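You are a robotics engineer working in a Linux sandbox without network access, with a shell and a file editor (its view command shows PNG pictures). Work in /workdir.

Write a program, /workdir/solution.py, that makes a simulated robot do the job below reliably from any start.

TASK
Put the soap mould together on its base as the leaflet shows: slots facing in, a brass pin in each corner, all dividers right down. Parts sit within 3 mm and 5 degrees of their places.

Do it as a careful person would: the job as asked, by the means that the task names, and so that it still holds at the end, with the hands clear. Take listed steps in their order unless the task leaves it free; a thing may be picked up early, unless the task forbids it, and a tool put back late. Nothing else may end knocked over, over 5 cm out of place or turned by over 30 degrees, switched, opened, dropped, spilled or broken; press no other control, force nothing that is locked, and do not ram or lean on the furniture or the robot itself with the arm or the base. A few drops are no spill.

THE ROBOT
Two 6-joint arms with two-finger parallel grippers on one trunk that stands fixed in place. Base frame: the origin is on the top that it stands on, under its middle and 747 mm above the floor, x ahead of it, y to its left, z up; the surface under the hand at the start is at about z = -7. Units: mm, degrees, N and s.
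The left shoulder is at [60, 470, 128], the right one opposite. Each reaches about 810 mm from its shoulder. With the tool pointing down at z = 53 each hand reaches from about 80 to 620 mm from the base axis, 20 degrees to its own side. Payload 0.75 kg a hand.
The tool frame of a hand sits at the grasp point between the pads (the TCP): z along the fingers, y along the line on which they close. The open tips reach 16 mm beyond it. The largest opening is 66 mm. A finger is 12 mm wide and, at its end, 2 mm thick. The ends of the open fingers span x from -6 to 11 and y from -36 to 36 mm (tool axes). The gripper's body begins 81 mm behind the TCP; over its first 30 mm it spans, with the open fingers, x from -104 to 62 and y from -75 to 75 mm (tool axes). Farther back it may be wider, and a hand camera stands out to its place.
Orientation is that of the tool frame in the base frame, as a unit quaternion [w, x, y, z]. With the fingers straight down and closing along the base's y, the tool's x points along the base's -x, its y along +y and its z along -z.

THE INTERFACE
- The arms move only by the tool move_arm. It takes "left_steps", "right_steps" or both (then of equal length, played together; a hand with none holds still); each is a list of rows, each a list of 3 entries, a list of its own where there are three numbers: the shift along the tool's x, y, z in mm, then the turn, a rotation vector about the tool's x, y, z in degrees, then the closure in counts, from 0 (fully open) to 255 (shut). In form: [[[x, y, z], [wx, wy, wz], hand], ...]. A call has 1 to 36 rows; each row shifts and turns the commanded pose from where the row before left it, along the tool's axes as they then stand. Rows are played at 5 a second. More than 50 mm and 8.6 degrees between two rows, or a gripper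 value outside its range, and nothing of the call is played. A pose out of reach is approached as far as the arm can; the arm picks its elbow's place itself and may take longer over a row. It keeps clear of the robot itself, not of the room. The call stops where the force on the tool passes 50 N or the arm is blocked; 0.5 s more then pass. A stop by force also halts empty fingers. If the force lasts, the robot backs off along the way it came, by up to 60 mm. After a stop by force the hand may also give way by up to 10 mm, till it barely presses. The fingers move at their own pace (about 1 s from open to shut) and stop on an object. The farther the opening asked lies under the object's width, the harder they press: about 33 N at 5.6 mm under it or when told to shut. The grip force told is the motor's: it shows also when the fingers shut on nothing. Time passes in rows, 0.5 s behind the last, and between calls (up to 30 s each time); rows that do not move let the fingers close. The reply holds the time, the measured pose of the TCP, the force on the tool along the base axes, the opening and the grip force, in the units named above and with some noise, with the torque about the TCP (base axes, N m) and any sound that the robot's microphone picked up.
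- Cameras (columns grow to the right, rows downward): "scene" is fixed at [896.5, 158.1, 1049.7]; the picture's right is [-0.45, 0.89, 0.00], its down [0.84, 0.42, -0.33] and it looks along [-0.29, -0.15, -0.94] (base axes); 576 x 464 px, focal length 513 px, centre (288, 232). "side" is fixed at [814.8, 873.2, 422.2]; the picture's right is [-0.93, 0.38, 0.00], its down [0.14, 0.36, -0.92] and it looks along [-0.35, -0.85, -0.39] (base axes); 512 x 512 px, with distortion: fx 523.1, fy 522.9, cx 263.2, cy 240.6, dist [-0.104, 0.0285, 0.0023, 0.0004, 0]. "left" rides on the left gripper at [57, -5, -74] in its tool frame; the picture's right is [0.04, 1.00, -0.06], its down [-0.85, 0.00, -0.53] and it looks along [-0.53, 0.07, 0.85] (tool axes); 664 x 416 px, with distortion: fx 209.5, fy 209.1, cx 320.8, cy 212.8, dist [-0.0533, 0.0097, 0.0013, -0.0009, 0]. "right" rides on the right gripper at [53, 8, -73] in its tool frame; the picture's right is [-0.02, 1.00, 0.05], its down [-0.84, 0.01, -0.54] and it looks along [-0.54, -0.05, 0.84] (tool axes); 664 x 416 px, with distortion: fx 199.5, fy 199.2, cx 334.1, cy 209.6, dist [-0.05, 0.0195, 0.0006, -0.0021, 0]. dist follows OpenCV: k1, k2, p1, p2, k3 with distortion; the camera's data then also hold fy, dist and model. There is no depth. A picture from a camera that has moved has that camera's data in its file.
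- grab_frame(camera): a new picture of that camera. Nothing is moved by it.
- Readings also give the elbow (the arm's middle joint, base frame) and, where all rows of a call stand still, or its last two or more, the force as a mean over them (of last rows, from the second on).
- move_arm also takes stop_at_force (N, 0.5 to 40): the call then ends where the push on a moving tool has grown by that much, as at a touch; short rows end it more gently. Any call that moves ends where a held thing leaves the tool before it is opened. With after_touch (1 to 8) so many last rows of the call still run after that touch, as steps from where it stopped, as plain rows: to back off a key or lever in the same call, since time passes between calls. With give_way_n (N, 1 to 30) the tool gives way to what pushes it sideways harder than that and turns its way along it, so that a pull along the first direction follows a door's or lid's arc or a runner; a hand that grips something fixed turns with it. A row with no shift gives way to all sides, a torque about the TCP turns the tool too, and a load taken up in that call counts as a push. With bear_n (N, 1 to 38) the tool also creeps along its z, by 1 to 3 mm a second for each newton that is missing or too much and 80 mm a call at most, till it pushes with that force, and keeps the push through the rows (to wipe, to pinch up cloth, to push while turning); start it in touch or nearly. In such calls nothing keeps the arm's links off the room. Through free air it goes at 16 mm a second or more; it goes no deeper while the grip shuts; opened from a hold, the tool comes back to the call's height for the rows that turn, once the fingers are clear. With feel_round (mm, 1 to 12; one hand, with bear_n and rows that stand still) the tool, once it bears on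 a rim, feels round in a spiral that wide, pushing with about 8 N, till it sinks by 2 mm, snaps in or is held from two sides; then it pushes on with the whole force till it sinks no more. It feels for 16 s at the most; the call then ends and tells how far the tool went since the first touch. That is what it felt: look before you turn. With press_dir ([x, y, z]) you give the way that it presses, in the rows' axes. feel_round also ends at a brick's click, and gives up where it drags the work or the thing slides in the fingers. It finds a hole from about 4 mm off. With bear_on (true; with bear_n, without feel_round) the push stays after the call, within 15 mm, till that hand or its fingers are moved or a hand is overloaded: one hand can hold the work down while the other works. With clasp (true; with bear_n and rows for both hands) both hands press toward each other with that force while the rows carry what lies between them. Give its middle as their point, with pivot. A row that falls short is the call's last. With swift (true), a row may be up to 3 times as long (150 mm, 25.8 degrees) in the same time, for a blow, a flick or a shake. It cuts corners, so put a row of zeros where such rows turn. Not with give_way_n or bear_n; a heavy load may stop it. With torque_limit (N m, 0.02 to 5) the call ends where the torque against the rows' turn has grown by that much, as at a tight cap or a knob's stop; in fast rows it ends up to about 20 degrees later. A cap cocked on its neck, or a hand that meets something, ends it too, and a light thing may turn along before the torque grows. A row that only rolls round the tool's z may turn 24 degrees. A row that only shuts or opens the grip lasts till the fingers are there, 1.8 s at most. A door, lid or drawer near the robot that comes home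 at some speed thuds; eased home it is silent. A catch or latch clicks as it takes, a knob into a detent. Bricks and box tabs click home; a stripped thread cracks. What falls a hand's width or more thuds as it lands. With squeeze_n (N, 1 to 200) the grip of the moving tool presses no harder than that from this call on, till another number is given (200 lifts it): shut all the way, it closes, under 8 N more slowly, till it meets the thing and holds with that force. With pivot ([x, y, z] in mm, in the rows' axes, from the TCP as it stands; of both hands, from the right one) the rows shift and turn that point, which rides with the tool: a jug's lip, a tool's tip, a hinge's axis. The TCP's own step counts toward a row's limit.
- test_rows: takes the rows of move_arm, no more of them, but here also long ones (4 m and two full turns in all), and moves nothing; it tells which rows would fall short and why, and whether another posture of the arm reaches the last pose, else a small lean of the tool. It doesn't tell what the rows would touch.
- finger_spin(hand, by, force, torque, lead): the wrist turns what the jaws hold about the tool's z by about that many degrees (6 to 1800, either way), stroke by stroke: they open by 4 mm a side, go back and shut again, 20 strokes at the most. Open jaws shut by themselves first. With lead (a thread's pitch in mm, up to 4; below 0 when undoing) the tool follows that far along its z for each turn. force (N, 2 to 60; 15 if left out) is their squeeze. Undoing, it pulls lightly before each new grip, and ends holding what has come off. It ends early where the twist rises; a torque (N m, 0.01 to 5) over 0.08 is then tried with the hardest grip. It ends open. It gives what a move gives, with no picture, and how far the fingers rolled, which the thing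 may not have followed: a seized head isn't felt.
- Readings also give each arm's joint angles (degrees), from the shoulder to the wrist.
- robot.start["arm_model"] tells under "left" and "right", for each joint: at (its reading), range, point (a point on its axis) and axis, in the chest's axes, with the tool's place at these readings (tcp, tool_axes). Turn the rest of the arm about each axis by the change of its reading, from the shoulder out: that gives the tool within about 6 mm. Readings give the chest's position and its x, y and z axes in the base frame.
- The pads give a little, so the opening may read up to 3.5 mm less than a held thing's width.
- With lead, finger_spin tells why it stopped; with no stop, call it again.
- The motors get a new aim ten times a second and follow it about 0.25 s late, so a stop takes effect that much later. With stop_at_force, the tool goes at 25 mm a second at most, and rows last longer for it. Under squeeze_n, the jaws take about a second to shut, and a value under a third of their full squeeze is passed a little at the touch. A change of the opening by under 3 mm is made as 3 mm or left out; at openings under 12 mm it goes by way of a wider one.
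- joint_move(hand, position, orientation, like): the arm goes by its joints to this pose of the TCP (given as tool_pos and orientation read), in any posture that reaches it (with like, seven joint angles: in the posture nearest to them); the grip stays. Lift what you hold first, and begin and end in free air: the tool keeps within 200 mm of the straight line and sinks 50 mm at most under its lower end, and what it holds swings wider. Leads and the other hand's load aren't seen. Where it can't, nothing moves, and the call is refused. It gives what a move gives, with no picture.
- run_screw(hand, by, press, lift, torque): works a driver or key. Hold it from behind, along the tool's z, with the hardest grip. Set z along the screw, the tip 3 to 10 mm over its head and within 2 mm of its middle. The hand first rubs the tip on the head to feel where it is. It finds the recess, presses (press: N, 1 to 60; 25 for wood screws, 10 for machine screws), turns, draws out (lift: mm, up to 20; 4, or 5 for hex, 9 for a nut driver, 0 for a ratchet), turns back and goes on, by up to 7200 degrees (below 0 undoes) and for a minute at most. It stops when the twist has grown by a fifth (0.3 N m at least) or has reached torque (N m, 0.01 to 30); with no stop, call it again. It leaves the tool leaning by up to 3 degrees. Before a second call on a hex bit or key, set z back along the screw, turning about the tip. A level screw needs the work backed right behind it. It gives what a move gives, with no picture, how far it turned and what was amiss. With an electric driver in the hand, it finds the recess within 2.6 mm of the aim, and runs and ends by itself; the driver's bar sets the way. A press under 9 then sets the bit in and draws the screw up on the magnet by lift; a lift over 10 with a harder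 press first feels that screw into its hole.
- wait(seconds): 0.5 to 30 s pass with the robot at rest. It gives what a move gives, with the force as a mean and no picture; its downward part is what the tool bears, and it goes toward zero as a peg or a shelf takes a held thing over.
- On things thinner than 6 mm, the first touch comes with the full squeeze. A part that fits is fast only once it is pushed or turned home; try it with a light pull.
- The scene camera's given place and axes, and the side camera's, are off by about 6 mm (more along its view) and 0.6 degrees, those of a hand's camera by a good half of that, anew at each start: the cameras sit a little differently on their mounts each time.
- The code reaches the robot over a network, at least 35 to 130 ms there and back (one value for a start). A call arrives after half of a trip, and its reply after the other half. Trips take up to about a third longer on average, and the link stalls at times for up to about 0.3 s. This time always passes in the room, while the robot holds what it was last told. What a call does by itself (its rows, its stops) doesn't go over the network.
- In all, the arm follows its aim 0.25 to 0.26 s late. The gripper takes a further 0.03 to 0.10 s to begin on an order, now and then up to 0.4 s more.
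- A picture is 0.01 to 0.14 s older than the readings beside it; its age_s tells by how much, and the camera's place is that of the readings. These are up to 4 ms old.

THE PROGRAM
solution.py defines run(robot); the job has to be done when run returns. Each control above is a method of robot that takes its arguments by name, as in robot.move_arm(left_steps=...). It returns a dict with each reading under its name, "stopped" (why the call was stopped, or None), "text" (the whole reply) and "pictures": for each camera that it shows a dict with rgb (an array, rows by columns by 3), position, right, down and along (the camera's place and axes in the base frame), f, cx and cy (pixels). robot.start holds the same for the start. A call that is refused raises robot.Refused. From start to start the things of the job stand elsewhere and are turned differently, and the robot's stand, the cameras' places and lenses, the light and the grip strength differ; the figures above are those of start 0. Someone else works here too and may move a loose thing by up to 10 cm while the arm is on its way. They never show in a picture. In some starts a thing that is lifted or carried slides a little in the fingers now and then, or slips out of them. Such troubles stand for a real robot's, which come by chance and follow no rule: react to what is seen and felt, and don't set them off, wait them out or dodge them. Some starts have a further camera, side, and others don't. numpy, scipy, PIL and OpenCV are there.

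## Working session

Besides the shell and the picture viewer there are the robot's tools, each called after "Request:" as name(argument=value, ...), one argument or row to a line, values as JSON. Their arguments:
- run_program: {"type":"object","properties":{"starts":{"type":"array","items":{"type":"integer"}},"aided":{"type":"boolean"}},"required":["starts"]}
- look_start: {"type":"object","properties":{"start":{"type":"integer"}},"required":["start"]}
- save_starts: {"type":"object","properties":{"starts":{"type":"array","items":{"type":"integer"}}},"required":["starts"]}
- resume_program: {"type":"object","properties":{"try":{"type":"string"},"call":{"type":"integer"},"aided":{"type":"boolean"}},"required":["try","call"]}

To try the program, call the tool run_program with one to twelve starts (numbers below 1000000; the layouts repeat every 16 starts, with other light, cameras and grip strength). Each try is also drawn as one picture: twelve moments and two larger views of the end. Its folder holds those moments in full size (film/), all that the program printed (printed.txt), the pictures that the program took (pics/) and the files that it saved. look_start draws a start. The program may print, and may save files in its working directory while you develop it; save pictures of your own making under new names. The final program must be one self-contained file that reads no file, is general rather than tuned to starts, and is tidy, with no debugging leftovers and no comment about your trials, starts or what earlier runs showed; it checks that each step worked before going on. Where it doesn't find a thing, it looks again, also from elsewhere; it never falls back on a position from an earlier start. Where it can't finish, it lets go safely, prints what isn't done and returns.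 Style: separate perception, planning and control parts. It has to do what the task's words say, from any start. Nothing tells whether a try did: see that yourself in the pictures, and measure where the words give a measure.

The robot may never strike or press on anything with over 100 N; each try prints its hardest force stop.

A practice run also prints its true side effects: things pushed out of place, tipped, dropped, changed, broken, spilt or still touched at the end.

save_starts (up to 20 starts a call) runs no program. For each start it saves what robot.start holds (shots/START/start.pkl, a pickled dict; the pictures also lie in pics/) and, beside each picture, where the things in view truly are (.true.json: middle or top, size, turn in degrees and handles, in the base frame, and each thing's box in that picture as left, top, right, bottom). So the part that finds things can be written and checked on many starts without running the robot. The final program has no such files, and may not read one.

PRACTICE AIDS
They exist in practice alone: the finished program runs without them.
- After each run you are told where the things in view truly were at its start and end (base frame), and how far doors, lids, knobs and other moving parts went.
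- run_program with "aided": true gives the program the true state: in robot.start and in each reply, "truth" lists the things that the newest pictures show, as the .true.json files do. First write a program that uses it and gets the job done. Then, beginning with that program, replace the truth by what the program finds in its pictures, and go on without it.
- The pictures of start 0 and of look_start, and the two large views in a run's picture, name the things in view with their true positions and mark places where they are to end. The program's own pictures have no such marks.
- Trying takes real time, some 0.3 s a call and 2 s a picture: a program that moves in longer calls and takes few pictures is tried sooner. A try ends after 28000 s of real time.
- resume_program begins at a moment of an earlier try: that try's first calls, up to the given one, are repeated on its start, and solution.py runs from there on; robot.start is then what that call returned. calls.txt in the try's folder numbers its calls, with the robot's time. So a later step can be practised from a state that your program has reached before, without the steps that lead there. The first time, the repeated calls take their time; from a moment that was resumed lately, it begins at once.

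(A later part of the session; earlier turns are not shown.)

```bash
cd /workdir; cat src/f_world.py src/f_world2.py src/d_calibration.py
```

```text
# ======================================================================================================
# Perception: what is where
# ======================================================================================================


class Trouble(Exception):
    """Something is not as it was expected to be."""


class Body(Node):
    """A thing on the table, with what has happened to it so far."""

    def __init__(self, kind, pose, shape):
        super().__init__(kind, pose, shape)
        self.failed_picks, self.alarms, self.moves = [], 0, 0

    def confirm(self, evidence, needed):
        """Raises the alarm where the thing is hardly seen. Each alarm that proves false lowers the bar."""
        if evidence < needed * 0.6 ** self.alarms:
            self.alarms += 1
            raise Trouble(f'the {self.kind} is not seen where it should be')


Misfit = namedtuple('Misfit', 'beside above turned')
TOLERANCE = Misfit(3.0, 3.0, 5.0)
USUAL_TABLE = -6.0


class Seat:
    """The place of one part on the base."""

    def __init__(self, world, kind, place):
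        self.world, self.kind, self.place = world, kind, place
        self.repairs = 0

    @property
    def local(self):
        return move(np.multiply(self.place[:3], self.world.scale)) @ turn('z', self.place[3])

    @property
    def pose(self):
        return self.world.base.pose @ self.local

    @property
    def ends(self):
        """Two points at the far ends of the part, in its frame."""
        half = SLABS[self.kind][0] if self.kind in SLABS else 0
        return np.array([(-half, 0, 20), (half, 0, 20 if half else PIN_TOP)]) * self.world.scale

    def relative(self, body):
        """A part's pose in the seat's frame, leaving out the turns that make no difference."""
        pose = inverse(self.pose) @ body.pose
        period = 360 if self.kind in WALLS else 180 if self.kind in DIVIDERS else 0.01
        return pose @ turn('z', wrap(heading(pose), period) - heading(pose))

    def misfit(self, body):
        """How far a part's worse end is beside and above its place, and how far the part is turned."""
        pose = self.relative(body)
        offsets = apply(pose, self.ends) - self.ends
        return Misfit(length(offsets[:, :2]).max(), offsets[:, 2].max(), length(to_twist(pose)[3:]))

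    @property
    def occupant(self):
        """The part that has entered this seat, whether it is right down or not."""
        for body in self.world.of_kind(self.kind):
            beside, above, turned = self.misfit(body)
            if body.parent in (None, self.world.base) and beside < 6 and above < ENTRY[self.kind] - 3 and turned < 10:
                return body
        return None

    @property
    def faulty(self):
        """Whether the part in this seat is not right in its place."""
        return self.occupant is not None and np.greater(self.misfit(self.occupant), TOLERANCE).any()

    @property
    def guides(self):
        return [seat for seat in self.world.seats if seat.kind == GUIDE[self.kind] and seat.occupant]

    def mating_pose(self):
        """The seat's pose, shifted along with the parts that guide into it."""
        guides = self.guides
        if not guides:
            return self.pose
        ends = self.ends * (1, 1, 0) + ENTRY[self.kind] * self.world.scale * UP
        moved = []
        for end in apply(self.pose, ends):
            guide = min(guides, key=lambda seat: length(seat.pose[:3, 3] - end))
            moved.append(apply(inverse(self.pose) @ guide.occupant.pose @ inverse(guide.pose), end))
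        x, y, _ = moved[1] - moved[0]
        return self.pose @ shift(*np.mean(moved, 0)[:2]) @ turn('z', np.degrees(np.arctan2(y, x)))


class World:
    """All that is known about the things on the table."""

    def __init__(self):
        self.table, self.scale, self.shapes = USUAL_TABLE, 1.0, make_shapes(1.0)
        self.bodies = []
        self.seats = [Seat(self, kind, place) for kind, places in SEATS.items() for place in places]

    def add(self, kind, pose):
        self.bodies.append(Body(kind, pose, self.shapes[kind]))
        return self.bodies[-1]

    def of_kind(self, *kinds):
        return [body for body in self.bodies if body.kind in kinds]

    @property
    def base(self):
        return self.of_kind(BASE)[0]

    @property
    def stands(self):
        return self.of_kind(BASE, WALL_BOARD, PIN_BOARD)

    @property
    def pin_stock(self):
        return apply(self.of_kind(PIN_BOARD)[0].pose, (70, 0, 0))

    @property
    def mould(self):
        return [self.base] + [part for seat in self.seats if (part := seat.occupant)]

    def free_seats(self, kind):
        return [seat for seat in self.seats if seat.kind == kind and not seat.occupant]

    def missing(self, kind):
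        return len(SEATS[kind]) - len(self.of_kind(kind))

    def loose(self, *kinds):
        mould = self.mould
        return [body for body in self.of_kind(*kinds) if body not in mould]

    def resize(self, scale):
        self.scale, self.shapes = scale, make_shapes(scale)
        for body in self.bodies:
            body.shape = self.shapes[body.kind]

ARM_SPREAD = np.array([1.8, 1.8, 1.8, 0.4, 0.4, 0.4])
GRIP_SPREAD = np.array([1.5, 0.4, 1.5, 1.0, 2.5, 0.7])
PLAY = np.array([0.6, 0.4, 0.15, 0.7, 0.08, 0.2])
SLIP_SPREAD = np.array([4.0, 0.4, 4.0, 1.0, 5.0, 0.7])
SLIPS = np.outer([0, 10, -10, 20, -20, 32, -32, 45, -45, 60, -60, 78, -78], [0, 0, 0, 0, 1, 0])
SHOVES = np.array([(x, y, 0, 0, 0, 0) for x in range(-80, 81, 40) for y in range(-80, 81, 40)])


def on_table(body, shift_spread, turn_spread, tilt_spread=0.01):
    """The freedom of a thing that rests on something level."""
    rise_spread = 0.01 + 0.4 * tilt_spread
    return Freedom(body, (shift_spread, shift_spread, rise_spread, tilt_spread, tilt_spread, turn_spread),
                   move(body.centre))


def at_rest(part, spread):
    return leaning(part, spread) or on_table(part, spread, spread * (2 if part.kind == PIN else 0.7), spread / 2)


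def in_grip(arm, factor=1.0):
    return Freedom(arm.load, GRIP_SPREAD * factor, arm.tool.pose @ move(PAD))


def in_place(seat):
    """The play that a part has about its seat."""
    part = seat.occupant
    freedom = Freedom(part, PLAY, part.pose)
    twist = to_twist(seat.relative(part))
    freedom.restart(part.local @ inverse(seat.relative(part)))
    freedom.set(twist.clip(-2 * PLAY, 2 * PLAY))
    return freedom


def in_seat(part):
    """The freedom of a part deep in its seat. Of a pin only the head shows, but its hole keeps it upright."""
    if part.kind != PIN:
        return Freedom(part, (1, 0.7, 1.5, 1, 1.5, 0.7))
    head = move(apply(part.pose, part.shape.high * UP * HEAD_MIDDLE / PIN_TOP))
    part.pose = head @ align(part.pose[:3, 2], UP) @ inverse(head) @ part.pose
    return Freedom(part, (1, 1, 1.5, 0.1, 0.1, 0.1), head)


class Eyes:
    """Takes pictures and brings the world's model into line with them."""

    def __init__(self, robot, world, arms):
        self.robot, self.world, self.arms = robot, world, arms
        self.overhead = Node('camera', camera_pose(robot.start['pictures']['scene']))

    def forget(self):
        """Drops all that has been made out so far."""
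        self.world.table, self.world.bodies = USUAL_TABLE, []
        self.overhead.pose = camera_pose(self.robot.start['pictures']['scene'])
        for arm in self.arms:
            arm.calibrate(np.zeros(6), arm.given_mount)

    def picture(self, camera):
        return self.robot.grab_frame(camera=camera)['pictures'][camera]

    def scene(self):
        return View(self.picture('scene'), self.overhead)

    def of(self, arm):
        return HandView(self.picture(arm.side), arm)

    def outlines(self, views, wanted):
        return [Outline(view, self.world.bodies + [arm.tool for arm in self.arms if arm is not view.arm], wanted, 3)
                for view in views]

    def watch(self, arms, anchors, subject, others=(), arrived=False):
        """Places the hands by the anchors and fits the freedoms; gives the evidence for subject and anchors."""
        def fit():
            for widths in ((2.5, 1.8), (1.2, 0.9, 0.7)):
                drawn = self.outlines(views, anchors + [body])
                refine(drawn, [subject, *roots, *others], widths)
            return drawn

        body, views = subject.node, [self.of(arm) for arm in arms]
        roots = [Freedom(arm.root, ARM_SPREAD * (1 if arrived else 0.4), arm.tool.pose) for arm in arms]
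        if arrived:
            for outline, root in zip(self.outlines(views, anchors), roots):
                search([outline], root, 16)
                refine([outline], [root], (2, 1.5))
        search(self.outlines(views, [body]), subject, 20)
        outlines = fit()
        if body.parent in [arm.tool for arm in self.arms] and evidence(outlines, body) < 0.42:
            slip = Freedom(body, SLIP_SPREAD, body.parent.pose @ move(PAD))
            relocate(lambda: self.outlines(views, [body]), slip, SLIPS)
            subject.restart(body.local)
            outlines = fit()
        anchored = [o.support()[np.isin(o.owner, [o.bodies.index(body) for body in anchors])] for o in outlines]
        return evidence(outlines, body), np.concatenate(anchored + [[0]]).mean()

    def register(self, view):
        """Places one picture's camera by the known things in it."""
        camera = Freedom(view.camera, ARM_SPREAD)
        refine([Outline(view, self.world.bodies, self.world.stands + self.world.of_kind(*SLABS))], [camera],
               (3, 2, 1.5, 1))

    def find_leaflet(self, view):
        merit, pose = leaflet_pose(Scan(view, [arm.tool for arm in self.arms if arm is not view.arm]), self.world.table)
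        if merit > 0.6:
            self.world.bodies = [body for body in self.world.bodies if body.kind != LEAFLET]
            self.world.add(LEAFLET, pose)

    def find_stands(self, view):
        """Looks for the leaflet, the base and the boards in one picture; tells whether all are known now."""
        world = self.world
        if not world.of_kind(LEAFLET):
            self.find_leaflet(view)
        if not world.of_kind(BASE):
            world.resize(rough_scale([view], world.table))
        for kind in (BASE, WALL_BOARD, PIN_BOARD):
            if not world.of_kind(kind):
                find(kind, 1, [view], world)
        return all(map(world.of_kind, THICKNESS))

    def follow_stands(self, scene):
        """Finds the base and the boards anew; gives those that have been moved."""
        moved = []
        for stand in self.world.stands:
            before, group = stand.centre, [body for body in self.world.bodies if body.follows(stand)]
            draw = partial(self.outlines, [scene], group)
            if evidence(draw(), stand) < 0.7:
                relocate(draw, on_table(stand, 18, 5), SHOVES)
            if length(stand.centre - before) > 5:
                stand.alarms = 0
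                moved.append(stand)
        return moved

    def inspect(self, views, part, freedom=None):
        """Fits a part to new pictures; tells whether it may still be there."""
        rest = [body for body in self.world.bodies if body is not part]
        close = [view for view in best_views(views, rest, part, 5) if length(view.eye - part.centre) < 450]
        return not close or examine(views, rest, part, freedom) > 0.3

    def review(self, views):
        """Checks the known parts against new pictures, forgets those that are gone and looks for what is missing."""
        for part in self.world.of_kind(*SEATS):
            if part.parent is None and not self.inspect(views, part):
                self.world.bodies.remove(part)
        self.find_missing(views)

    def find_missing(self, views):
        for fallen, kind in [*itertools.product((False, True), SLABS), (False, PIN)]:
            if self.world.missing(kind):
                find(kind, self.world.missing(kind), views, self.world, fallen)

# ======================================================================================================
# Perception: calibrating the arms and the cameras on the things themselves
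# ======================================================================================================

JOINT_SPREAD = np.array([1.2, 1.2, 1.2, 2.5, 1.5, 2.5])
MOUNT_SPREAD = np.array([2.5, 2.5, 3.5, 0.25, 0.25, 0.25])
FIXED_CAMERA_SPREAD = np.array([5.0, 5.0, 9.0, 0.5, 0.5, 0.5])


def whitening(covariance, floor):
    return np.linalg.cholesky(np.linalg.inv(covariance + np.diag(np.repeat(floor, 3) ** 2))).T


def mount_from_fingers(arm, views):
    """Where the hand's camera sits, going by the fingertips in its pictures, and how sure that is."""
    camera = Node('camera', arm.given_mount)
    freedom = Freedom(camera, MOUNT_SPREAD)
    bare = [copy.copy(view) for view in views]
    for view in bare:
        view.camera, view.blind = camera, np.zeros_like(view.blind)
    hands = [Node('fingers', np.eye(4), fingertip_shape(view.width)) for view in bare]
    for widths in ((8, 6, 4), (3, 2, 1.5, 1)):
        outlines = [Outline(view, [hand], spacing=3) for view, hand in zip(bare, hands)]
        for outline in outlines:
            outline.restrict(outline.points[:, 2] > -25)
        covariance = refine(outlines, [freedom], widths)
    return freedom.twist, whitening(covariance, (0.4, 0.1))


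def sightings(view, world, doubt):
    """The poses of the base and the boards as one camera sees them, each with its weight."""
    bodies = world.bodies
    camera = Freedom(view.camera, np.repeat(doubt, 3))
    search([Outline(view, bodies)], camera, reach=min(36, 10 + 10 * doubt[1]))
    refine([Outline(view, bodies)], [camera], (3, 2, 1.5))
    outline = Outline(view, bodies, spacing=3)
    shown = [body for body in world.stands if outline.of(body).sum() > 50]
    freedoms = [Freedom(body, np.repeat((8, 3), 3), body.pose) for body in shown]
    found = []
    if shown:
        covariance = refine([outline], freedoms)
        support = outline.support()
        for k, (body, freedom) in enumerate(zip(shown, freedoms)):
            if support[outline.of(body)].mean() > 0.4:
                block = covariance[6 * k:6 * k + 6, 6 * k:6 * k + 6]
                found.append((view, body, inverse(view.camera.pose) @ body.pose, whitening(4 * block, (0.4, 0.1))))
            freedom.set(np.zeros(6))
    return found


class Calibration:
    """The joints' offsets, the cameras' true places, the table's height and the size of the parts."""

    def __init__(self, world, arms, fixed_views, hand_views):
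        self.world, self.arms, self.fixed_views, self.hand_views = world, arms, fixed_views, hand_views
        self.given = np.array([arm.given_mount for arm in arms] + [view.camera.pose for view in fixed_views])
        priors = [mount_from_fingers(arm, [view for view in hand_views if view.arm is arm]) for arm in arms]
        priors += [(np.zeros(6), np.diag(1 / FIXED_CAMERA_SPREAD))] * len(fixed_views)
        self.expected, self.trust = (np.array(a) for a in zip(*priors))
        places = [(*body.pose[:2, 3], heading(body.pose)) for body in world.stands]
        self.values = np.r_[np.zeros(12), self.expected.ravel(), np.ravel(places), world.table, 100 * world.scale]

    def unpack(self, values):
        offsets, cameras, places, (table, percent) = np.split(values, [12, 12 + self.expected.size, -2])
        x, y, yaw = places.reshape(-1, 3).T
        tops = table + np.array([THICKNESS[body.kind] for body in self.world.stands]) * percent / 100
        return offsets.reshape(2, 6), cameras.reshape(-1, 6), shift(x, y, tops) @ turn('z', yaw), table, percent / 100

    def adopt(self):
        offsets, twists, poses, self.world.table, scale = self.unpack(self.values)
        cameras = self.given @ from_twist(twists)
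        self.world.resize(scale)
        for body, pose in zip(self.world.stands, poses):
            body.pose = pose
        for arm, offset, mount in zip(self.arms, offsets, cameras):
            arm.calibrate(offset, mount)
        for view, pose in zip(self.fixed_views, cameras[2:]):
            view.camera.pose = pose
        for view in self.hand_views:
            view.place()

    def solve(self, found):
        """Fits all values to the sightings; gives each sighting's misfit."""
        views, bodies, seen, weights = zip(*found)
        seen, weights = np.array(seen), np.array(weights)
        body_of = [self.world.stands.index(body) for body in bodies]
        camera_of = np.array([(self.arms + self.fixed_views).index(getattr(view, 'arm', view)) for view in views])
        readings = np.array([getattr(view, 'reading', np.zeros(6)) for view in views])

        def residuals(values):
            offsets, twists, poses, _, scale = self.unpack(values)
            cameras = (self.given @ from_twist(twists))[camera_of]
            for k, arm in enumerate(self.arms):
                mine = camera_of == k
                cameras[mine] = arm.linkage.tool(readings[mine] + offsets[k]) @ cameras[mine]
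            measured = cameras @ frame(seen[:, :3, :3], seen[:, :3, 3] * scale / self.world.scale)
            misfit = np.einsum('nij,nj->ni', weights, to_twist(inverse(measured) @ poses[body_of]))
            size = (misfit ** 2).sum(1, keepdims=True) / 16 + 1e-9
            return np.vstack([misfit * np.sqrt(np.log1p(size) / size), offsets / JOINT_SPREAD,
                              np.einsum('nij,nj->ni', self.trust, twists - self.expected)]).ravel()

        result = least_squares(residuals, self.values, x_scale='jac', ftol=1e-4, max_nfev=40)
        self.values = result.x
        return length(result.fun.reshape(-1, 6)[:len(found)])

    def run(self):
        """Calibrates; tells whether enough pictures of each hand agree with the outcome."""
        self.adopt()
        for doubt in ((10, 3), (4, 1), (1.5, 0.4)):
            found = [s for view in self.fixed_views for s in sightings(view, self.world, (2, 0.2))]
            found += [s for view in self.hand_views for s in sightings(view, self.world, doubt)]
            if not found:
                return False
            misfit = self.solve(found)
            self.adopt()
        agreeing = {sighting[0] for sighting, size in zip(found, misfit) if size < 5}
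        return all(sum(view.arm is arm and view in agreeing for view in self.hand_views) >= 5 for arm in self.arms)
```

```bash
cd /workdir; cat src/e_finding.py; cat dev/trace_body.py
```

```text
# ======================================================================================================
# Perception: finding things of unknown place
# ======================================================================================================

WORKSPACE = np.array([(60.0, -760.0), (860.0, 760.0)])
TONE_SPREAD = {WOOD: (0.35, 0.25, 0.35), WHITE: (0.35, 0.22, 0.22), BLUE: (0.55, 0.35, 0.3)}


@dataclass
class Posture:
    """How a kind of thing may rest: its poses over a level spot, and the plain face that then shows."""

    kind: str
    poses: np.ndarray
    face: np.ndarray
    material: int

    def probes(self):
        """Points just inside the face's edges, points just outside, and the edge that each is on."""
        inside, outside = [], []
        for a, b, c in zip(self.face, np.roll(self.face, -1, 0), np.roll(self.face, -2, 0)):
            count = int(np.clip(length(b - a) / 14, 2, 12))
            points = a + np.outer(np.arange(count) + 0.5, b - a) / count
            points = points[np.abs(points[:, 0]) > (26 if self.kind == CROSS_DIVIDER else -1)]
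            inside.append(points + unit(c - b) * min(4, length(c - b) / 2))
            outside.append(points - unit(c - b) * 4)
        return np.vstack(inside + outside), np.repeat(np.arange(4), [len(points) for points in inside])


def postures(kind, scale):
    """The usual posture of a kind first, then the one it falls into."""
    def rectangle(x, y, z):
        return np.array([(-x, -y, z), (x, -y, z), (x, y, z), (-x, y, z)]) * scale

    both_ways = turn('z', [0, 180])
    if kind in THICKNESS:
        x, y, z, material = {BASE: (112.5, 65.5, LINER_TOP, WHITE), WALL_BOARD: (135, 115, 0, BLUE),
                             PIN_BOARD: (125, 95, 0, BLUE)}[kind]
        poses = shift(z=THICKNESS[kind] * scale) @ both_ways[:1 + (kind == PIN_BOARD)]
        return [Posture(kind, poses, rectangle(x, y, z + THICKNESS[kind]), material)]
    x, y, z = SLABS[kind]
    material = WOOD if kind in WALLS else WHITE
    flat = shift(z=y * scale) @ both_ways @ turn('x', 90) @ shift(z=-z / 2 * scale)
    return [Posture(kind, both_ways[:1], rectangle(x, y, z), material),
            Posture(kind, flat, rectangle(x, z / 2, 2 * y), material)]


class Scan:
    """A picture together with what the known bodies hide and explain in it."""

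    def __init__(self, view, bodies):
        self.view = view
        grid = np.mgrid[1:view.size[1]:3, 1:view.size[0]:3][::-1].transpose(1, 2, 0)
        depth, _, material, _ = cast(bodies, view.eye, view.rays(grid.reshape(-1, 2)))
        self.depth, material = (cv2.resize(np.float32(a).reshape(grid.shape[:2]), view.size.tolist(),
                                           interpolation=cv2.INTER_NEAREST) for a in (depth.clip(0, 9e3), material))
        near_wood, near_pin = (cv2.dilate(np.float32(material == m), np.ones((7, 7))) for m in (WOOD, BRASS))
        self.yellow = (palette_in(view, bodies)[TABLE, 0, 2] - view.tone[..., 2] - 0.25 * near_wood) * (1 - near_pin)

    def at(self, image, points):
        """An image's values at these points, and what this picture's word counts for there."""
        pixels, distance = self.view.project(points), length(points - self.view.eye)
        shown = self.view.sees(pixels) & (lookup(self.depth, pixels) > distance - 6)
        return lookup(image, pixels), shown * np.minimum(1, 1.3 * self.view.focal[0] / distance) ** 2


def looks_like(tones, material):
    return np.exp(-((((tones - tone(PALETTE[material, 0])) / TONE_SPREAD[material]) ** 2).sum(-1) / 4) ** 2)


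def face_merit(scans, posture, spots):
    """For each spot, how much the pictures look like the face's colour within an edge all round."""
    probes, edge = posture.probes()
    points = apply(spots, probes)
    total, seen = np.zeros((2, len(spots), len(edge)))
    for scan in scans:
        (inside, outside), (weight, _) = (np.split(a, 2, 1) for a in scan.at(scan.view.tone, points))
        step = length(inside - outside) if posture.material != WHITE else (inside - outside)[..., 0]
        total += weight * looks_like(inside, posture.material) * np.clip(step / 0.25, 0, 1) ** 2
        seen += weight
    merit = total / np.maximum(seen, 0.15)
    weakest = np.minimum(merit[:, edge == 0].mean(1), merit[:, edge == 2].mean(1))
    overall = total.sum(1) / np.maximum(seen, 0.15).sum(1)
    return (overall + weakest) / 2 if posture.kind in SLABS else overall


def face_edges(scan, posture, level):
    """The straight edges, laid on a level, that have the face's colour on their left."""
    ends = scan.view.on_level(scan.view.segments, level).reshape(-1, 2, 3)
    ends = ends[((ends[..., :2] > WORKSPACE[0]) & (ends[..., :2] < WORKSPACE[1])).all((1, 2))]
    ends = np.vstack([ends, ends[:, ::-1]])
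    tones, weight = scan.at(scan.view.tone, ends.mean(1) + 2.5 * np.cross(UP, unit(ends[:, 1] - ends[:, 0])))
    worth = looks_like(tones, posture.material) * np.sqrt(weight) * np.minimum(length(ends[:, 1] - ends[:, 0]), 50)
    return ends[np.argsort(-worth)[:min(100, np.sum(worth > 8))]]


def face_spots(scans, posture, level, count):
    """The likeliest spots for a face, grown from the straight edges in the pictures."""
    rng = np.random.default_rng(0)
    ends = np.vstack([face_edges(scan, posture, level + posture.face[0, 2]) for scan in scans])
    x, y, _ = (ends[:, 1] - ends[:, 0]).T
    spots = []
    for k in range(1 if posture.kind in SLABS else 2):
        for share in (0, 0.5, 1):
            anchor = posture.face[k] + share * (posture.face[k + 1] - posture.face[k])
            spots.append(move(ends[:, 0] + share * (ends[:, 1] - ends[:, 0]))
                         @ turn('z', np.degrees(np.arctan2(y, x)) - 90 * k) @ move(-anchor))
    spots = np.concatenate(spots)
    if not len(spots):
        return []
    spots = spots[distinct(spots, face_merit(scans, posture, spots), 5 * count + 10, 8)]
    for spread in ((30, 2, 1.5), (12, 3, 1.5), (5, 1.2, 0.8), (2, 0.6, 0.4)):
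        x, y, yaw = (rng.normal(size=(50, 3)) * spread * (rng.random((50, 3)) < 0.6) * (np.arange(50) > 0)[:, None]).T
        trials = spots[:, None] @ shift(x, y) @ turn('z', yaw)
        merit = face_merit(scans, posture, trials.reshape(-1, 4, 4)).reshape(len(spots), -1)
        spots = trials[np.arange(len(spots)), merit.argmax(1)]
    return [(merit[k].max(), spots[k]) for k in distinct(spots, merit.max(1), count, 12)]


def distinct(spots, merit, count, gap):
    """The indices of the best spots that do not lie on one another."""
    merit, chosen = merit.copy(), []
    while len(chosen) < count and merit.max() >= 0:
        chosen.append(merit.argmax())
        relative = inverse(spots[chosen[-1]]) @ spots
        near = (np.abs(relative[:, :2, 3]) < (4 * gap, gap)).all(1)
        merit[near & (np.abs(wrap(heading(relative), 180)) < gap)] = -1
    return chosen


def rough_scale(views, table):
    """The size of the parts, going by the base's white liner."""
    scales, scans = np.arange(0.9, 1.11, 0.025), [Scan(view, []) for view in views]
    merits = [sum(merit for merit, _ in face_spots(scans, postures(BASE, k)[0], table, 1)) for k in scales]
    return scales[np.argmax(merits)]


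def leaflet_pose(scan, table):
    """The likeliest pose for the leaflet and its merit, going by the two rows of four drawings on it."""
    rng = np.random.default_rng(0)
    x, y = combinations(np.arange(4) * 100 - 157, (65, 198))
    inked, blank = [(-25, 0), (25, 0), (0, -16), (0, 14)], [(-28, -44), (0, -50), (28, -50), (-22, 50)]
    probes = np.c_[x, y][:, None] + (inked + blank)
    probes = apply(turn('x', LEAFLET_SLOPE), np.c_[probes.reshape(-1, 2), np.zeros(64)])
    ink = cv2.blur(cv2.morphologyEx(scan.view.tone[..., 0], cv2.MORPH_OPEN, np.ones((5, 5))), (5, 5))
    x, y, yaw = combinations(np.arange(100, 500, 10), np.arange(-550, 550, 16), np.arange(30, 150, 6))
    poses = shift(x, y, table) @ turn('z', yaw)
    for spread in (8, 4, 2, 0):
        light, weight = (a.reshape(-1, 8, 2, 4) for a in scan.at(ink, apply(poses, probes)))
        darker = np.median(light[:, :, 1], (1, 2))[:, None, None, None] - light
        likely = np.stack([np.clip(darker[:, :, 0] / 0.25, 0, 1), np.exp(-(darker[:, :, 1] / 0.15) ** 2)], 2)
        merit = np.where(weight > 0, likely, 0.55).mean(3).prod(2).mean(1)
        best = poses[np.argsort(-merit)[:40]]
        x, y, yaw = rng.normal(size=(3, 2000)) * spread
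        poses = np.repeat(best, 50, 0) @ shift(x, y) @ turn('z', yaw / 3)
    return merit.max(), best[0]


def pin_poses(scans, world, count):
    """The likeliest poses for pins: a yellow blob in all pictures, with a yellow streak from it."""
    grid = np.stack(np.meshgrid(*(np.arange(a, b, 4.0) for a, b in WORKSPACE.T), [0.0], indexing='ij'), -1)[:, :, 0]
    levels = world.table + world.scale * np.array([9, 21, 33, 45, 57, 69, 78, 87])
    total, seen = np.zeros((2, len(levels)) + grid.shape[:2], np.float32)
    for scan, (k, level) in itertools.product(scans, enumerate(levels)):
        yellow, weight = scan.at(scan.yellow, grid + level * UP)
        core = cv2.morphologyEx(yellow.clip(0), cv2.MORPH_OPEN, np.ones((3, 3)))
        blob = cv2.blur(cv2.morphologyEx(core, cv2.MORPH_TOPHAT, np.ones((9, 9))), (3, 3))
        total[k] += weight * np.tanh(blob / 0.35) ** 2
        seen[k] += weight
    merit, poses = total / (seen + 0.4), []
    for _ in range(count):
        k, i, j = np.unravel_index(merit.argmax(), merit.shape)
        merit[max(k - 2, 0):k + 3, max(i - 4, 0):i + 5, max(j - 4, 0):j + 5] = 0
        poses.append(pin_near(scans, world, grid[i, j] + levels[k] * UP))
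    return poses


def pin_near(scans, world, head):
    """The merit of a pin with its head near a point, and its poses: the best suited and the upright one."""
    rng = np.random.default_rng(0)
    heads, axes = np.tile(head, (600, 1)), unit(rng.normal(size=(600, 3)))
    behind = np.array([-4, 0, 4, 14, 22, 30, 38, 46, 56]) * world.scale
    across = np.where(behind < 5, [[-14], [-5], [5], [14]], [[-7], [-0.5], [0.5], [7]]) * world.scale
    for spread in (4.0, 3.0, 3.0, 2.0, 1.0, 0.5):
        line = heads[:, None] - behind[:, None] * axes[:, None]
        total, seen = np.zeros((2,) + line.shape[:2])
        for scan in scans:
            side = unit(np.cross(axes, heads - scan.view.eye))
            yellow, weight = scan.at(scan.yellow, line[:, None] + across[..., None] * side[:, None, None])
            ridge = yellow[:, 1:3].min(1) - np.maximum(yellow[:, ::3].max(1), -0.4 * (behind > 5))
            total += weight[:, 1:3].min(1) * np.tanh(np.maximum(ridge, 0) / 0.3) ** 2
            seen += weight[:, 1:3].min(1)
        merit = ((total + 0.08) / (seen + 0.3)).mean(1) * (line[:, -1, 2] > world.table - 2)
        best = np.repeat(np.argsort(-merit * (heads[:, 2] > world.table + 5))[:15], 20)
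        jitter = rng.normal(size=(2, 300, 3)) * spread * (np.arange(300) > 0)[:, None]
        heads, axes = heads[best] + jitter[0], unit(axes[best] + jitter[1] / 35)
    return merit.max(), move(heads[0]) @ [align(UP, axes[0]), np.eye(4)] @ shift(z=-HEAD_MIDDLE * world.scale)


def exposure(view, points, bodies):
    """The share of these points that a camera has in free sight."""
    depth = cast(bodies, view.eye, unit(points - view.eye))[0]
    return np.mean(view.sees(view.project(points)) & (depth > length(points - view.eye) - 4))


def best_views(views, bodies, body, count):
    """The views that show most of a body."""
    points = apply(body.pose, body.shape.edge_points[0][::12])
    sizes = [exposure(view, points, bodies) * view.focal[0] / length(body.centre - view.eye) for view in views]
    return [views[k] for k in np.argsort(sizes)[::-1][:count] if sizes[k] > 0.05]


def evidence(outlines, body):
    """How well the pictures bear out a body's edges, from 0 to 1; its weakest stretch counts extra."""
    support = np.concatenate([o.support()[o.of(body)] for o in outlines] + [[]])
    if len(support) < 8:
        return 0.0
    local = apply(inverse(body.pose), np.vstack([o.points[o.of(body)] for o in outlines]))
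    stretches = np.array_split(support[np.argsort(local[:, 2 if body.kind == PIN else 0])], 5)
    return 0.6 * support.mean() + 0.4 * min(stretch.mean() for stretch in stretches)


def relocate(draw, freedom, jumps):
    """Fits a body anew from each of several starts, and leaves it where the evidence is clearly best."""
    body = freedom.node
    home = best = body.local
    most = evidence(draw(), body) + 0.1
    for jump in jumps:
        freedom.restart(home @ freedom.offset @ from_twist(jump) @ inverse(freedom.offset))
        search(draw(), freedom)
        outlines = draw()
        refine(outlines, [freedom])
        merit = evidence(outlines, body) * min(1, sum(map(len, outlines)) / 40)
        if merit > most:
            best, most = body.local, merit
    freedom.restart(best)


def leaning(body, spread):
    """The freedom of an upright pin, which stands in a hole and can only lean; None for anything else."""
    if body.kind == PIN and angle_between(body.pose[:3, 2], UP) < 10:
        return Freedom(body, (0.5, 0.5, 0.4, spread, spread, 0.01), body.pose)
    return None


def examine(views, bodies, body, freedom=None):
    """Fits a body to the pictures and gives the evidence for it."""
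    views, bodies = best_views(views, bodies, body, 5), bodies + [body]
    tilt = 0.1 if body.kind in THICKNESS else 5
    spread = (4, 4, 1.5, tilt, tilt if body.kind == PIN else tilt / 5, 2)
    freedom = freedom or leaning(body, 2.5) or Freedom(body, spread)
    for widths in ((3, 2), (1.5, 1.0, 0.8)):
        outlines = [Outline(view, bodies, [body], spacing=2.5) for view in views]
        refine(outlines, [freedom], widths)
    return evidence(outlines, body)


def slot_side(views, bodies, wall):
    """How much more the wall's +y side shows dark slots than its other side does."""
    scale = wall.shape.high[2] / WALL_TOP
    x, k = combinations(SLOTS if wall.kind == LONG_WALL else [0], range(5))
    spots = np.c_[x, np.array([(8.3, 16), (8.3, 24), (8.3, 32), (8.3, 38), (6.2, 46.3)])[k]] * scale
    total, seen = np.zeros((2, 2))
    for view, (side, sign) in itertools.product(views, enumerate((1, -1))):
        points = apply(wall.pose, spots * (1, sign, 1) + np.outer((-9, 9, -1.5, 0, 1.5), (1, 0, 0))[:, None])
        pixels, sight = view.project(points), (points - view.eye).reshape(-1, 3)
        free = (cast(bodies, view.eye, unit(sight))[0] > length(sight) - 0.3).reshape(5, -1)
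        weight = (free & view.sees(pixels)).all(0) * np.minimum(length(pixels[1] - pixels[0]) / 18, 1) ** 2
        light = lookup(view.tone, pixels)[..., 0]
        total[side] += weight @ np.tanh((light[:2].min(0) - light[2:].min(0)) / 0.25).clip(0)
        seen[side] += weight.sum()
    return -np.diff((total + 0.3) / (seen + 1))[0]


def intrudes(body, bodies):
    """Whether a body lies where another one is known to be."""
    points = apply(body.pose, body.shape.edge_points[0][::10])
    for other in bodies:
        gaps = other.shape.distance(apply(inverse(other.pose), points))
        same_sort = (other.kind in THICKNESS) == (body.kind in THICKNESS)
        if np.mean(gaps < -4) > (0.5 if body.kind == PIN else 0.1) or (same_sort and np.mean(gaps < 2.5) > 0.3):
            return True
    return False


def find(kind, count, views, world, fallen=False):
    """Up to so many further things of a kind, which are added to the world."""
    scans = [Scan(view, world.bodies) for view in views]
    if kind == PIN:
        guesses = [(1, [board.pose @ move(spot * world.scale)]) for board in world.of_kind(PIN_BOARD)
                   for spot in PIN_STOCK] + pin_poses(scans, world, 14)
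    else:
        posture = postures(kind, world.scale)[fallen]
        levels = [0] if kind in THICKNESS else [0, THICKNESS[PIN_BOARD], THICKNESS[BASE] + LINER_TOP]
        guesses = [(merit, spot @ posture.poses) for level in levels
                   for merit, spot in face_spots(scans, posture, world.table + level * world.scale, 12)]
    found, failures, needed = [], 0, 0.25 if kind in THICKNESS else 0.33 if kind in WALLS else 0.42
    for merit, poses in sorted(guesses, key=lambda guess: -guess[0]):
        if len(found) == count or failures > 12 or merit < 0.12:
            break
        rivals = [Node(kind, pose, world.shapes[kind]) for pose in poses]
        rivals = [rival for rival in rivals if not intrudes(rival, world.bodies)]
        if rivals:
            scores = [examine(views, world.bodies, rival) for rival in rivals]
            body = rivals[int(np.argmax(scores))]
            if max(scores) > needed and not intrudes(body, world.bodies):
                backward = kind in WALLS and slot_side(views, world.bodies + [body], body) < 0
                found.append(world.add(kind, body.pose @ turn('z', 180 * backward)))
            else:
                failures += 1
    return found
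# dev tracing: wraps the program's classes; writes log.txt, overlays oNNN.jpg and snapshots sNNN.pkl
import pickle,time,traceback,functools
np.set_printoptions(precision=1,suppress=True,linewidth=250,floatmode='fixed')
_S=dict(n=0,calls=0,clock=0,truth=None,job=None,seat=None,depth=0,outl=None); _LOG=open('log.txt','w')
def _f(v): return '['+' '.join(f'{x:.1f}' for x in np.ravel(v))+']'
def _log(*a): print(f"{_S['calls']:4d} {_S['clock']:5.0f}"+' '*_S['depth'],*[_f(x) if isinstance(x,(np.ndarray,tuple)) else f'{x:.2f}' if isinstance(x,(float,np.floating)) else x for x in a],file=_LOG,flush=True)
def _draw(o,sc=2):
    v=o.view; im=cv2.resize(v.rgb[...,::-1].astype(np.uint8),None,fx=sc,fy=sc,interpolation=cv2.INTER_CUBIC)
    if len(o):
        sp=o.support(); px,_=o.update()
        for p,s in zip(px,sp): cv2.circle(im,tuple(((p+.5)*sc*16-8).astype(int).tolist()),16,(0,255,0) if s>.5 else (255,0,255),-1,cv2.LINE_AA,4)
    return im
class _Robot:
    def __init__(s,r): s.r=r; s.start=r.start; s.Refused=r.Refused
    def __getattr__(s,name):
        if name.startswith('__'): raise AttributeError(name)
        def call(**k):
            r=getattr(s.r,name)(**k); _S['calls']+=1; _S['clock']=r.get('clock',_S['clock'])
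            if r.get('truth'): _S['truth']=r['truth']
            if name=='grab_frame': _S.setdefault('pics',[]).append(r['pictures'][k['camera']])
            else:
                odd=[l for l in r['text'].split('\n') if any(w in l.lower() for w in('sound','heard','thud','click','stopped','short'))]
                if odd: _log('!!',' | '.join(odd)[:300])
            return r
        return call
class _P(pickle.Pickler):
    def persistent_id(s,o):
        if isinstance(o,_Robot): return 'robot'
        if isinstance(o,Transfers): return 'transfers'
        if isinstance(o,Shape): return 'shape'
    def reducer_override(s,o):
        if isinstance(o,type) and globals().get(o.__name__) is o and o.__name__ in('Node','Body','Arm','World','Seat','Eyes','Hands','Job','Linkage','Grasps','Freedom'): return eval,(f"__import__('sys')._classes['{o.__name__}']",)
        return NotImplemented
class _U(pickle.Unpickler):
    def persistent_load(s,i): return _S.get('robot') if i=='robot' else None
def _save(name,obj):
    try: _P(open(name,'wb')).dump(obj)
    except Exception as e: _log('save failed',repr(e))
def _restore(name):
    import sys; sys._classes=globals(); o=_U(open(name,'rb')).load(); job=o[0] if isinstance(o,tuple) else o; job.world.resize(job.world.scale)
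    for a in job.arms: a.tool.shape=hand_shape(round(a.width))
    return o
def _short(x):
    if isinstance(x,Arm): return x.side
    if isinstance(x,Seat): _S['seat']=x; return f'seat({x.kind} {x.place[0]:.0f},{x.place[1]:.0f})'
    if isinstance(x,Node): return f'{x.kind}@{_f(x.centre)}'
    if isinstance(x,Grasps): return f'g(pad{_f(apply(x.poses,PAD))} z{_f(x.poses[:3,2])} x{_f(x.poses[:3,0])} w{x.widths:.1f})'
    if isinstance(x,np.ndarray) and x.shape[-2:]==(4,4): x=x.reshape(-1,4,4)[-1]; return f'{_f(x[:3,3])}/{heading(x):.0f}/{angle_between(x[:3,2],UP):.0f}'
    if isinstance(x,np.ndarray): return _f(x)
    if isinstance(x,tuple) and hasattr(x,'cost'): return f'cost {x.cost:.1f}'
    return str(x)[:30] if isinstance(x,(str,int,float)) else ''
def _wrap(cls,name,after=None,before=None):
    if not hasattr(cls,name): return
    f=getattr(cls,name)
    def g(self,*a,**k):
        if before: before(self,*a)
        _log(name.upper(),*map(_short,a)); _S['depth']+=1
        try: r=f(self,*a,**k)
        except Trouble as e:
            if not hasattr(e,'told'): e.told=1; _log('TROUBLE',e)
            raise
        finally: _S['depth']-=1
        if after: after(self,r,*a)
        return r
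    setattr(cls,name,g)
_w0,_o0=Eyes.watch,Eyes.outlines
def _outl(self,*a): _S['outl']=r=_o0(self,*a); return r
def _watch(self,arms,anchors,subject,*a,**k):
    _S['n']+=1; n=_S['n']; _S['pics']=[]; l0=subject.node.local; _save(f's{n:03d}.pkl',(_S['job'],arms,anchors,subject,a,k,_S['calls'])); r=_w0(self,arms,anchors,subject,*a,**k)
    cv2.imwrite(f'o{n:03d}.jpg',np.hstack([_draw(o) for o in _S['outl']])); b=subject.node; s=_S['seat']
    rel=('rel',to_twist(s.relative(b))) if s is not None and s.kind==b.kind and length(s.relative(b)[:2,3])<15 else ()
    _log(f'o{n:03d}',f'ev {r[0]:.2f} {r[1]:.2f} d',to_twist(inverse(subject.offset)@inverse(l0)@b.local@subject.offset),'r',*[round(length((x.tool.pose-x.tool.local)[:3,3])) for x in arms],*rel); return r
Eyes.watch,Eyes.outlines=_watch,_outl
def _state(job,*a): _log('  known:',' '.join(f"{b.kind[0]}{b.kind.split()[-1][0]}({b.centre[0]:.0f},{b.centre[1]:.0f},{b.centre[2]:.0f};{angle_between(b.pose[:3,2],UP):.0f})" for b in job.world.bodies))
def _sheet(self,r,views):
    _S['n']+=1; ims=[cv2.resize(_draw(Outline(v,self.world.bodies),1),(664,416)) for v in views[:1]+views[1:][-5:]]; ims+=[ims[0]*0]*(6-len(ims))
    cv2.imwrite(f"o{_S['n']:03d}.jpg",np.vstack([np.hstack(ims[:3]),np.hstack(ims[3:])])); _log(f"o{_S['n']:03d} missing",[k for k in SEATS if self.world.missing(k)])
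def _fits(ss): return ' '.join(s.kind[0]+s.kind.split()[-1][0]+(_f(s.misfit(s.occupant)) if s.occupant else '-') for s in ss)
def _chk(job,*a): _save(f"job{_S['calls']}.pkl",job)
for _n in('pick','hand_over','insert','put_down','drag_base','push_down','nudge'): _wrap(Hands,_n)
_wrap(Hands,'post_watcher',lambda s,r,w,seat:_log('  dist',[round(length((x.tool.pose@x.mount)[:3,3]-seat.pose[:3,3])) for x in r],'q',w.joints))
_wrap(Job,'survey',_state); _wrap(Job,'take_stock',_state,_chk); _wrap(Job,'fetch',None,_chk); _wrap(Job,'deliver',None,_chk); _wrap(Job,'pick'); _wrap(Job,'repair',None,_chk); _wrap(Job,'inspect',lambda j,r,ss:_log('  fit',_fits(ss)),_chk); _wrap(Eyes,'follow_stands',lambda e,r,v:_log('  moved',*map(_short,r),'ev',*[evidence(e.outlines([v],[b]),b) for b in e.world.stands])); _wrap(Job,'make_ready',lambda j,r:_log('  base',_short(j.world.base.pose)),_chk); _wrap(Eyes,'find_missing',_sheet)
_wrap(BaseMover,'best_pose',lambda m,r:_log('  home',_short(m.home),'target',_short(r),m.costs(np.array([m.home,r]))))
_wrap(Arm,'take',lambda a,r,p,g:_log('  width',a.width,'inhand',to_twist(p.local@g.poses)))
_p0=Arm.press
def _press(self,f,*a,**k): z=self.tool.pose[:3,3]; _p0(self,f,*a,**k); _log('press',np.min(np.array(f)[:,2]),'moved',self.tool.pose[:3,3]-z)
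Arm.press=_press
for _n in('enter','sink'): _wrap(Insertion,_n,lambda s,r,*a:None if r else _log('  failed'),lambda s,*a:_S.update(ins=s))
_s0=Arm.slide
def _slide(self,pose,*a,**k):
    _s0(self,pose,*a,**k); i=_S.get('ins')
    if i is not None and i.part is self.load:
        I=inverse(i.seat.pose); g=to_twist(I@pose@i.part.local); t=to_twist(I@i.part.pose); _log('. aim',g[:3],'err',t-g)
Arm.slide=_slide
_i0=Job.__init__
def _init(self,robot):
    _S['job']=self
    if not robot.start.get('clock',0): _i0(self,robot)
    else:
        name=open('/workdir/dev/resume.txt').read().strip(); self.__dict__.update(_restore(name).__dict__); self.transfers={k:Transfers(k,self.world,self.arms) for k in SEATS}
        _S['calls']=int(name.split('job')[-1][:-4]); Job.survey=lambda s:None
Job.__init__=_init
_run0=run
def run(robot):
    t=time.process_time(); _S['robot']=_Robot(robot)
    try: _run0(_S['robot'])
    except Exception: _log(traceback.format_exc()); print('CRASH',traceback.format_exc()[-300:])
    w=_S['job'].world
    if w.of_kind(BASE): _log('END cpu',round(time.process_time()-t),_fits(w.seats))
```

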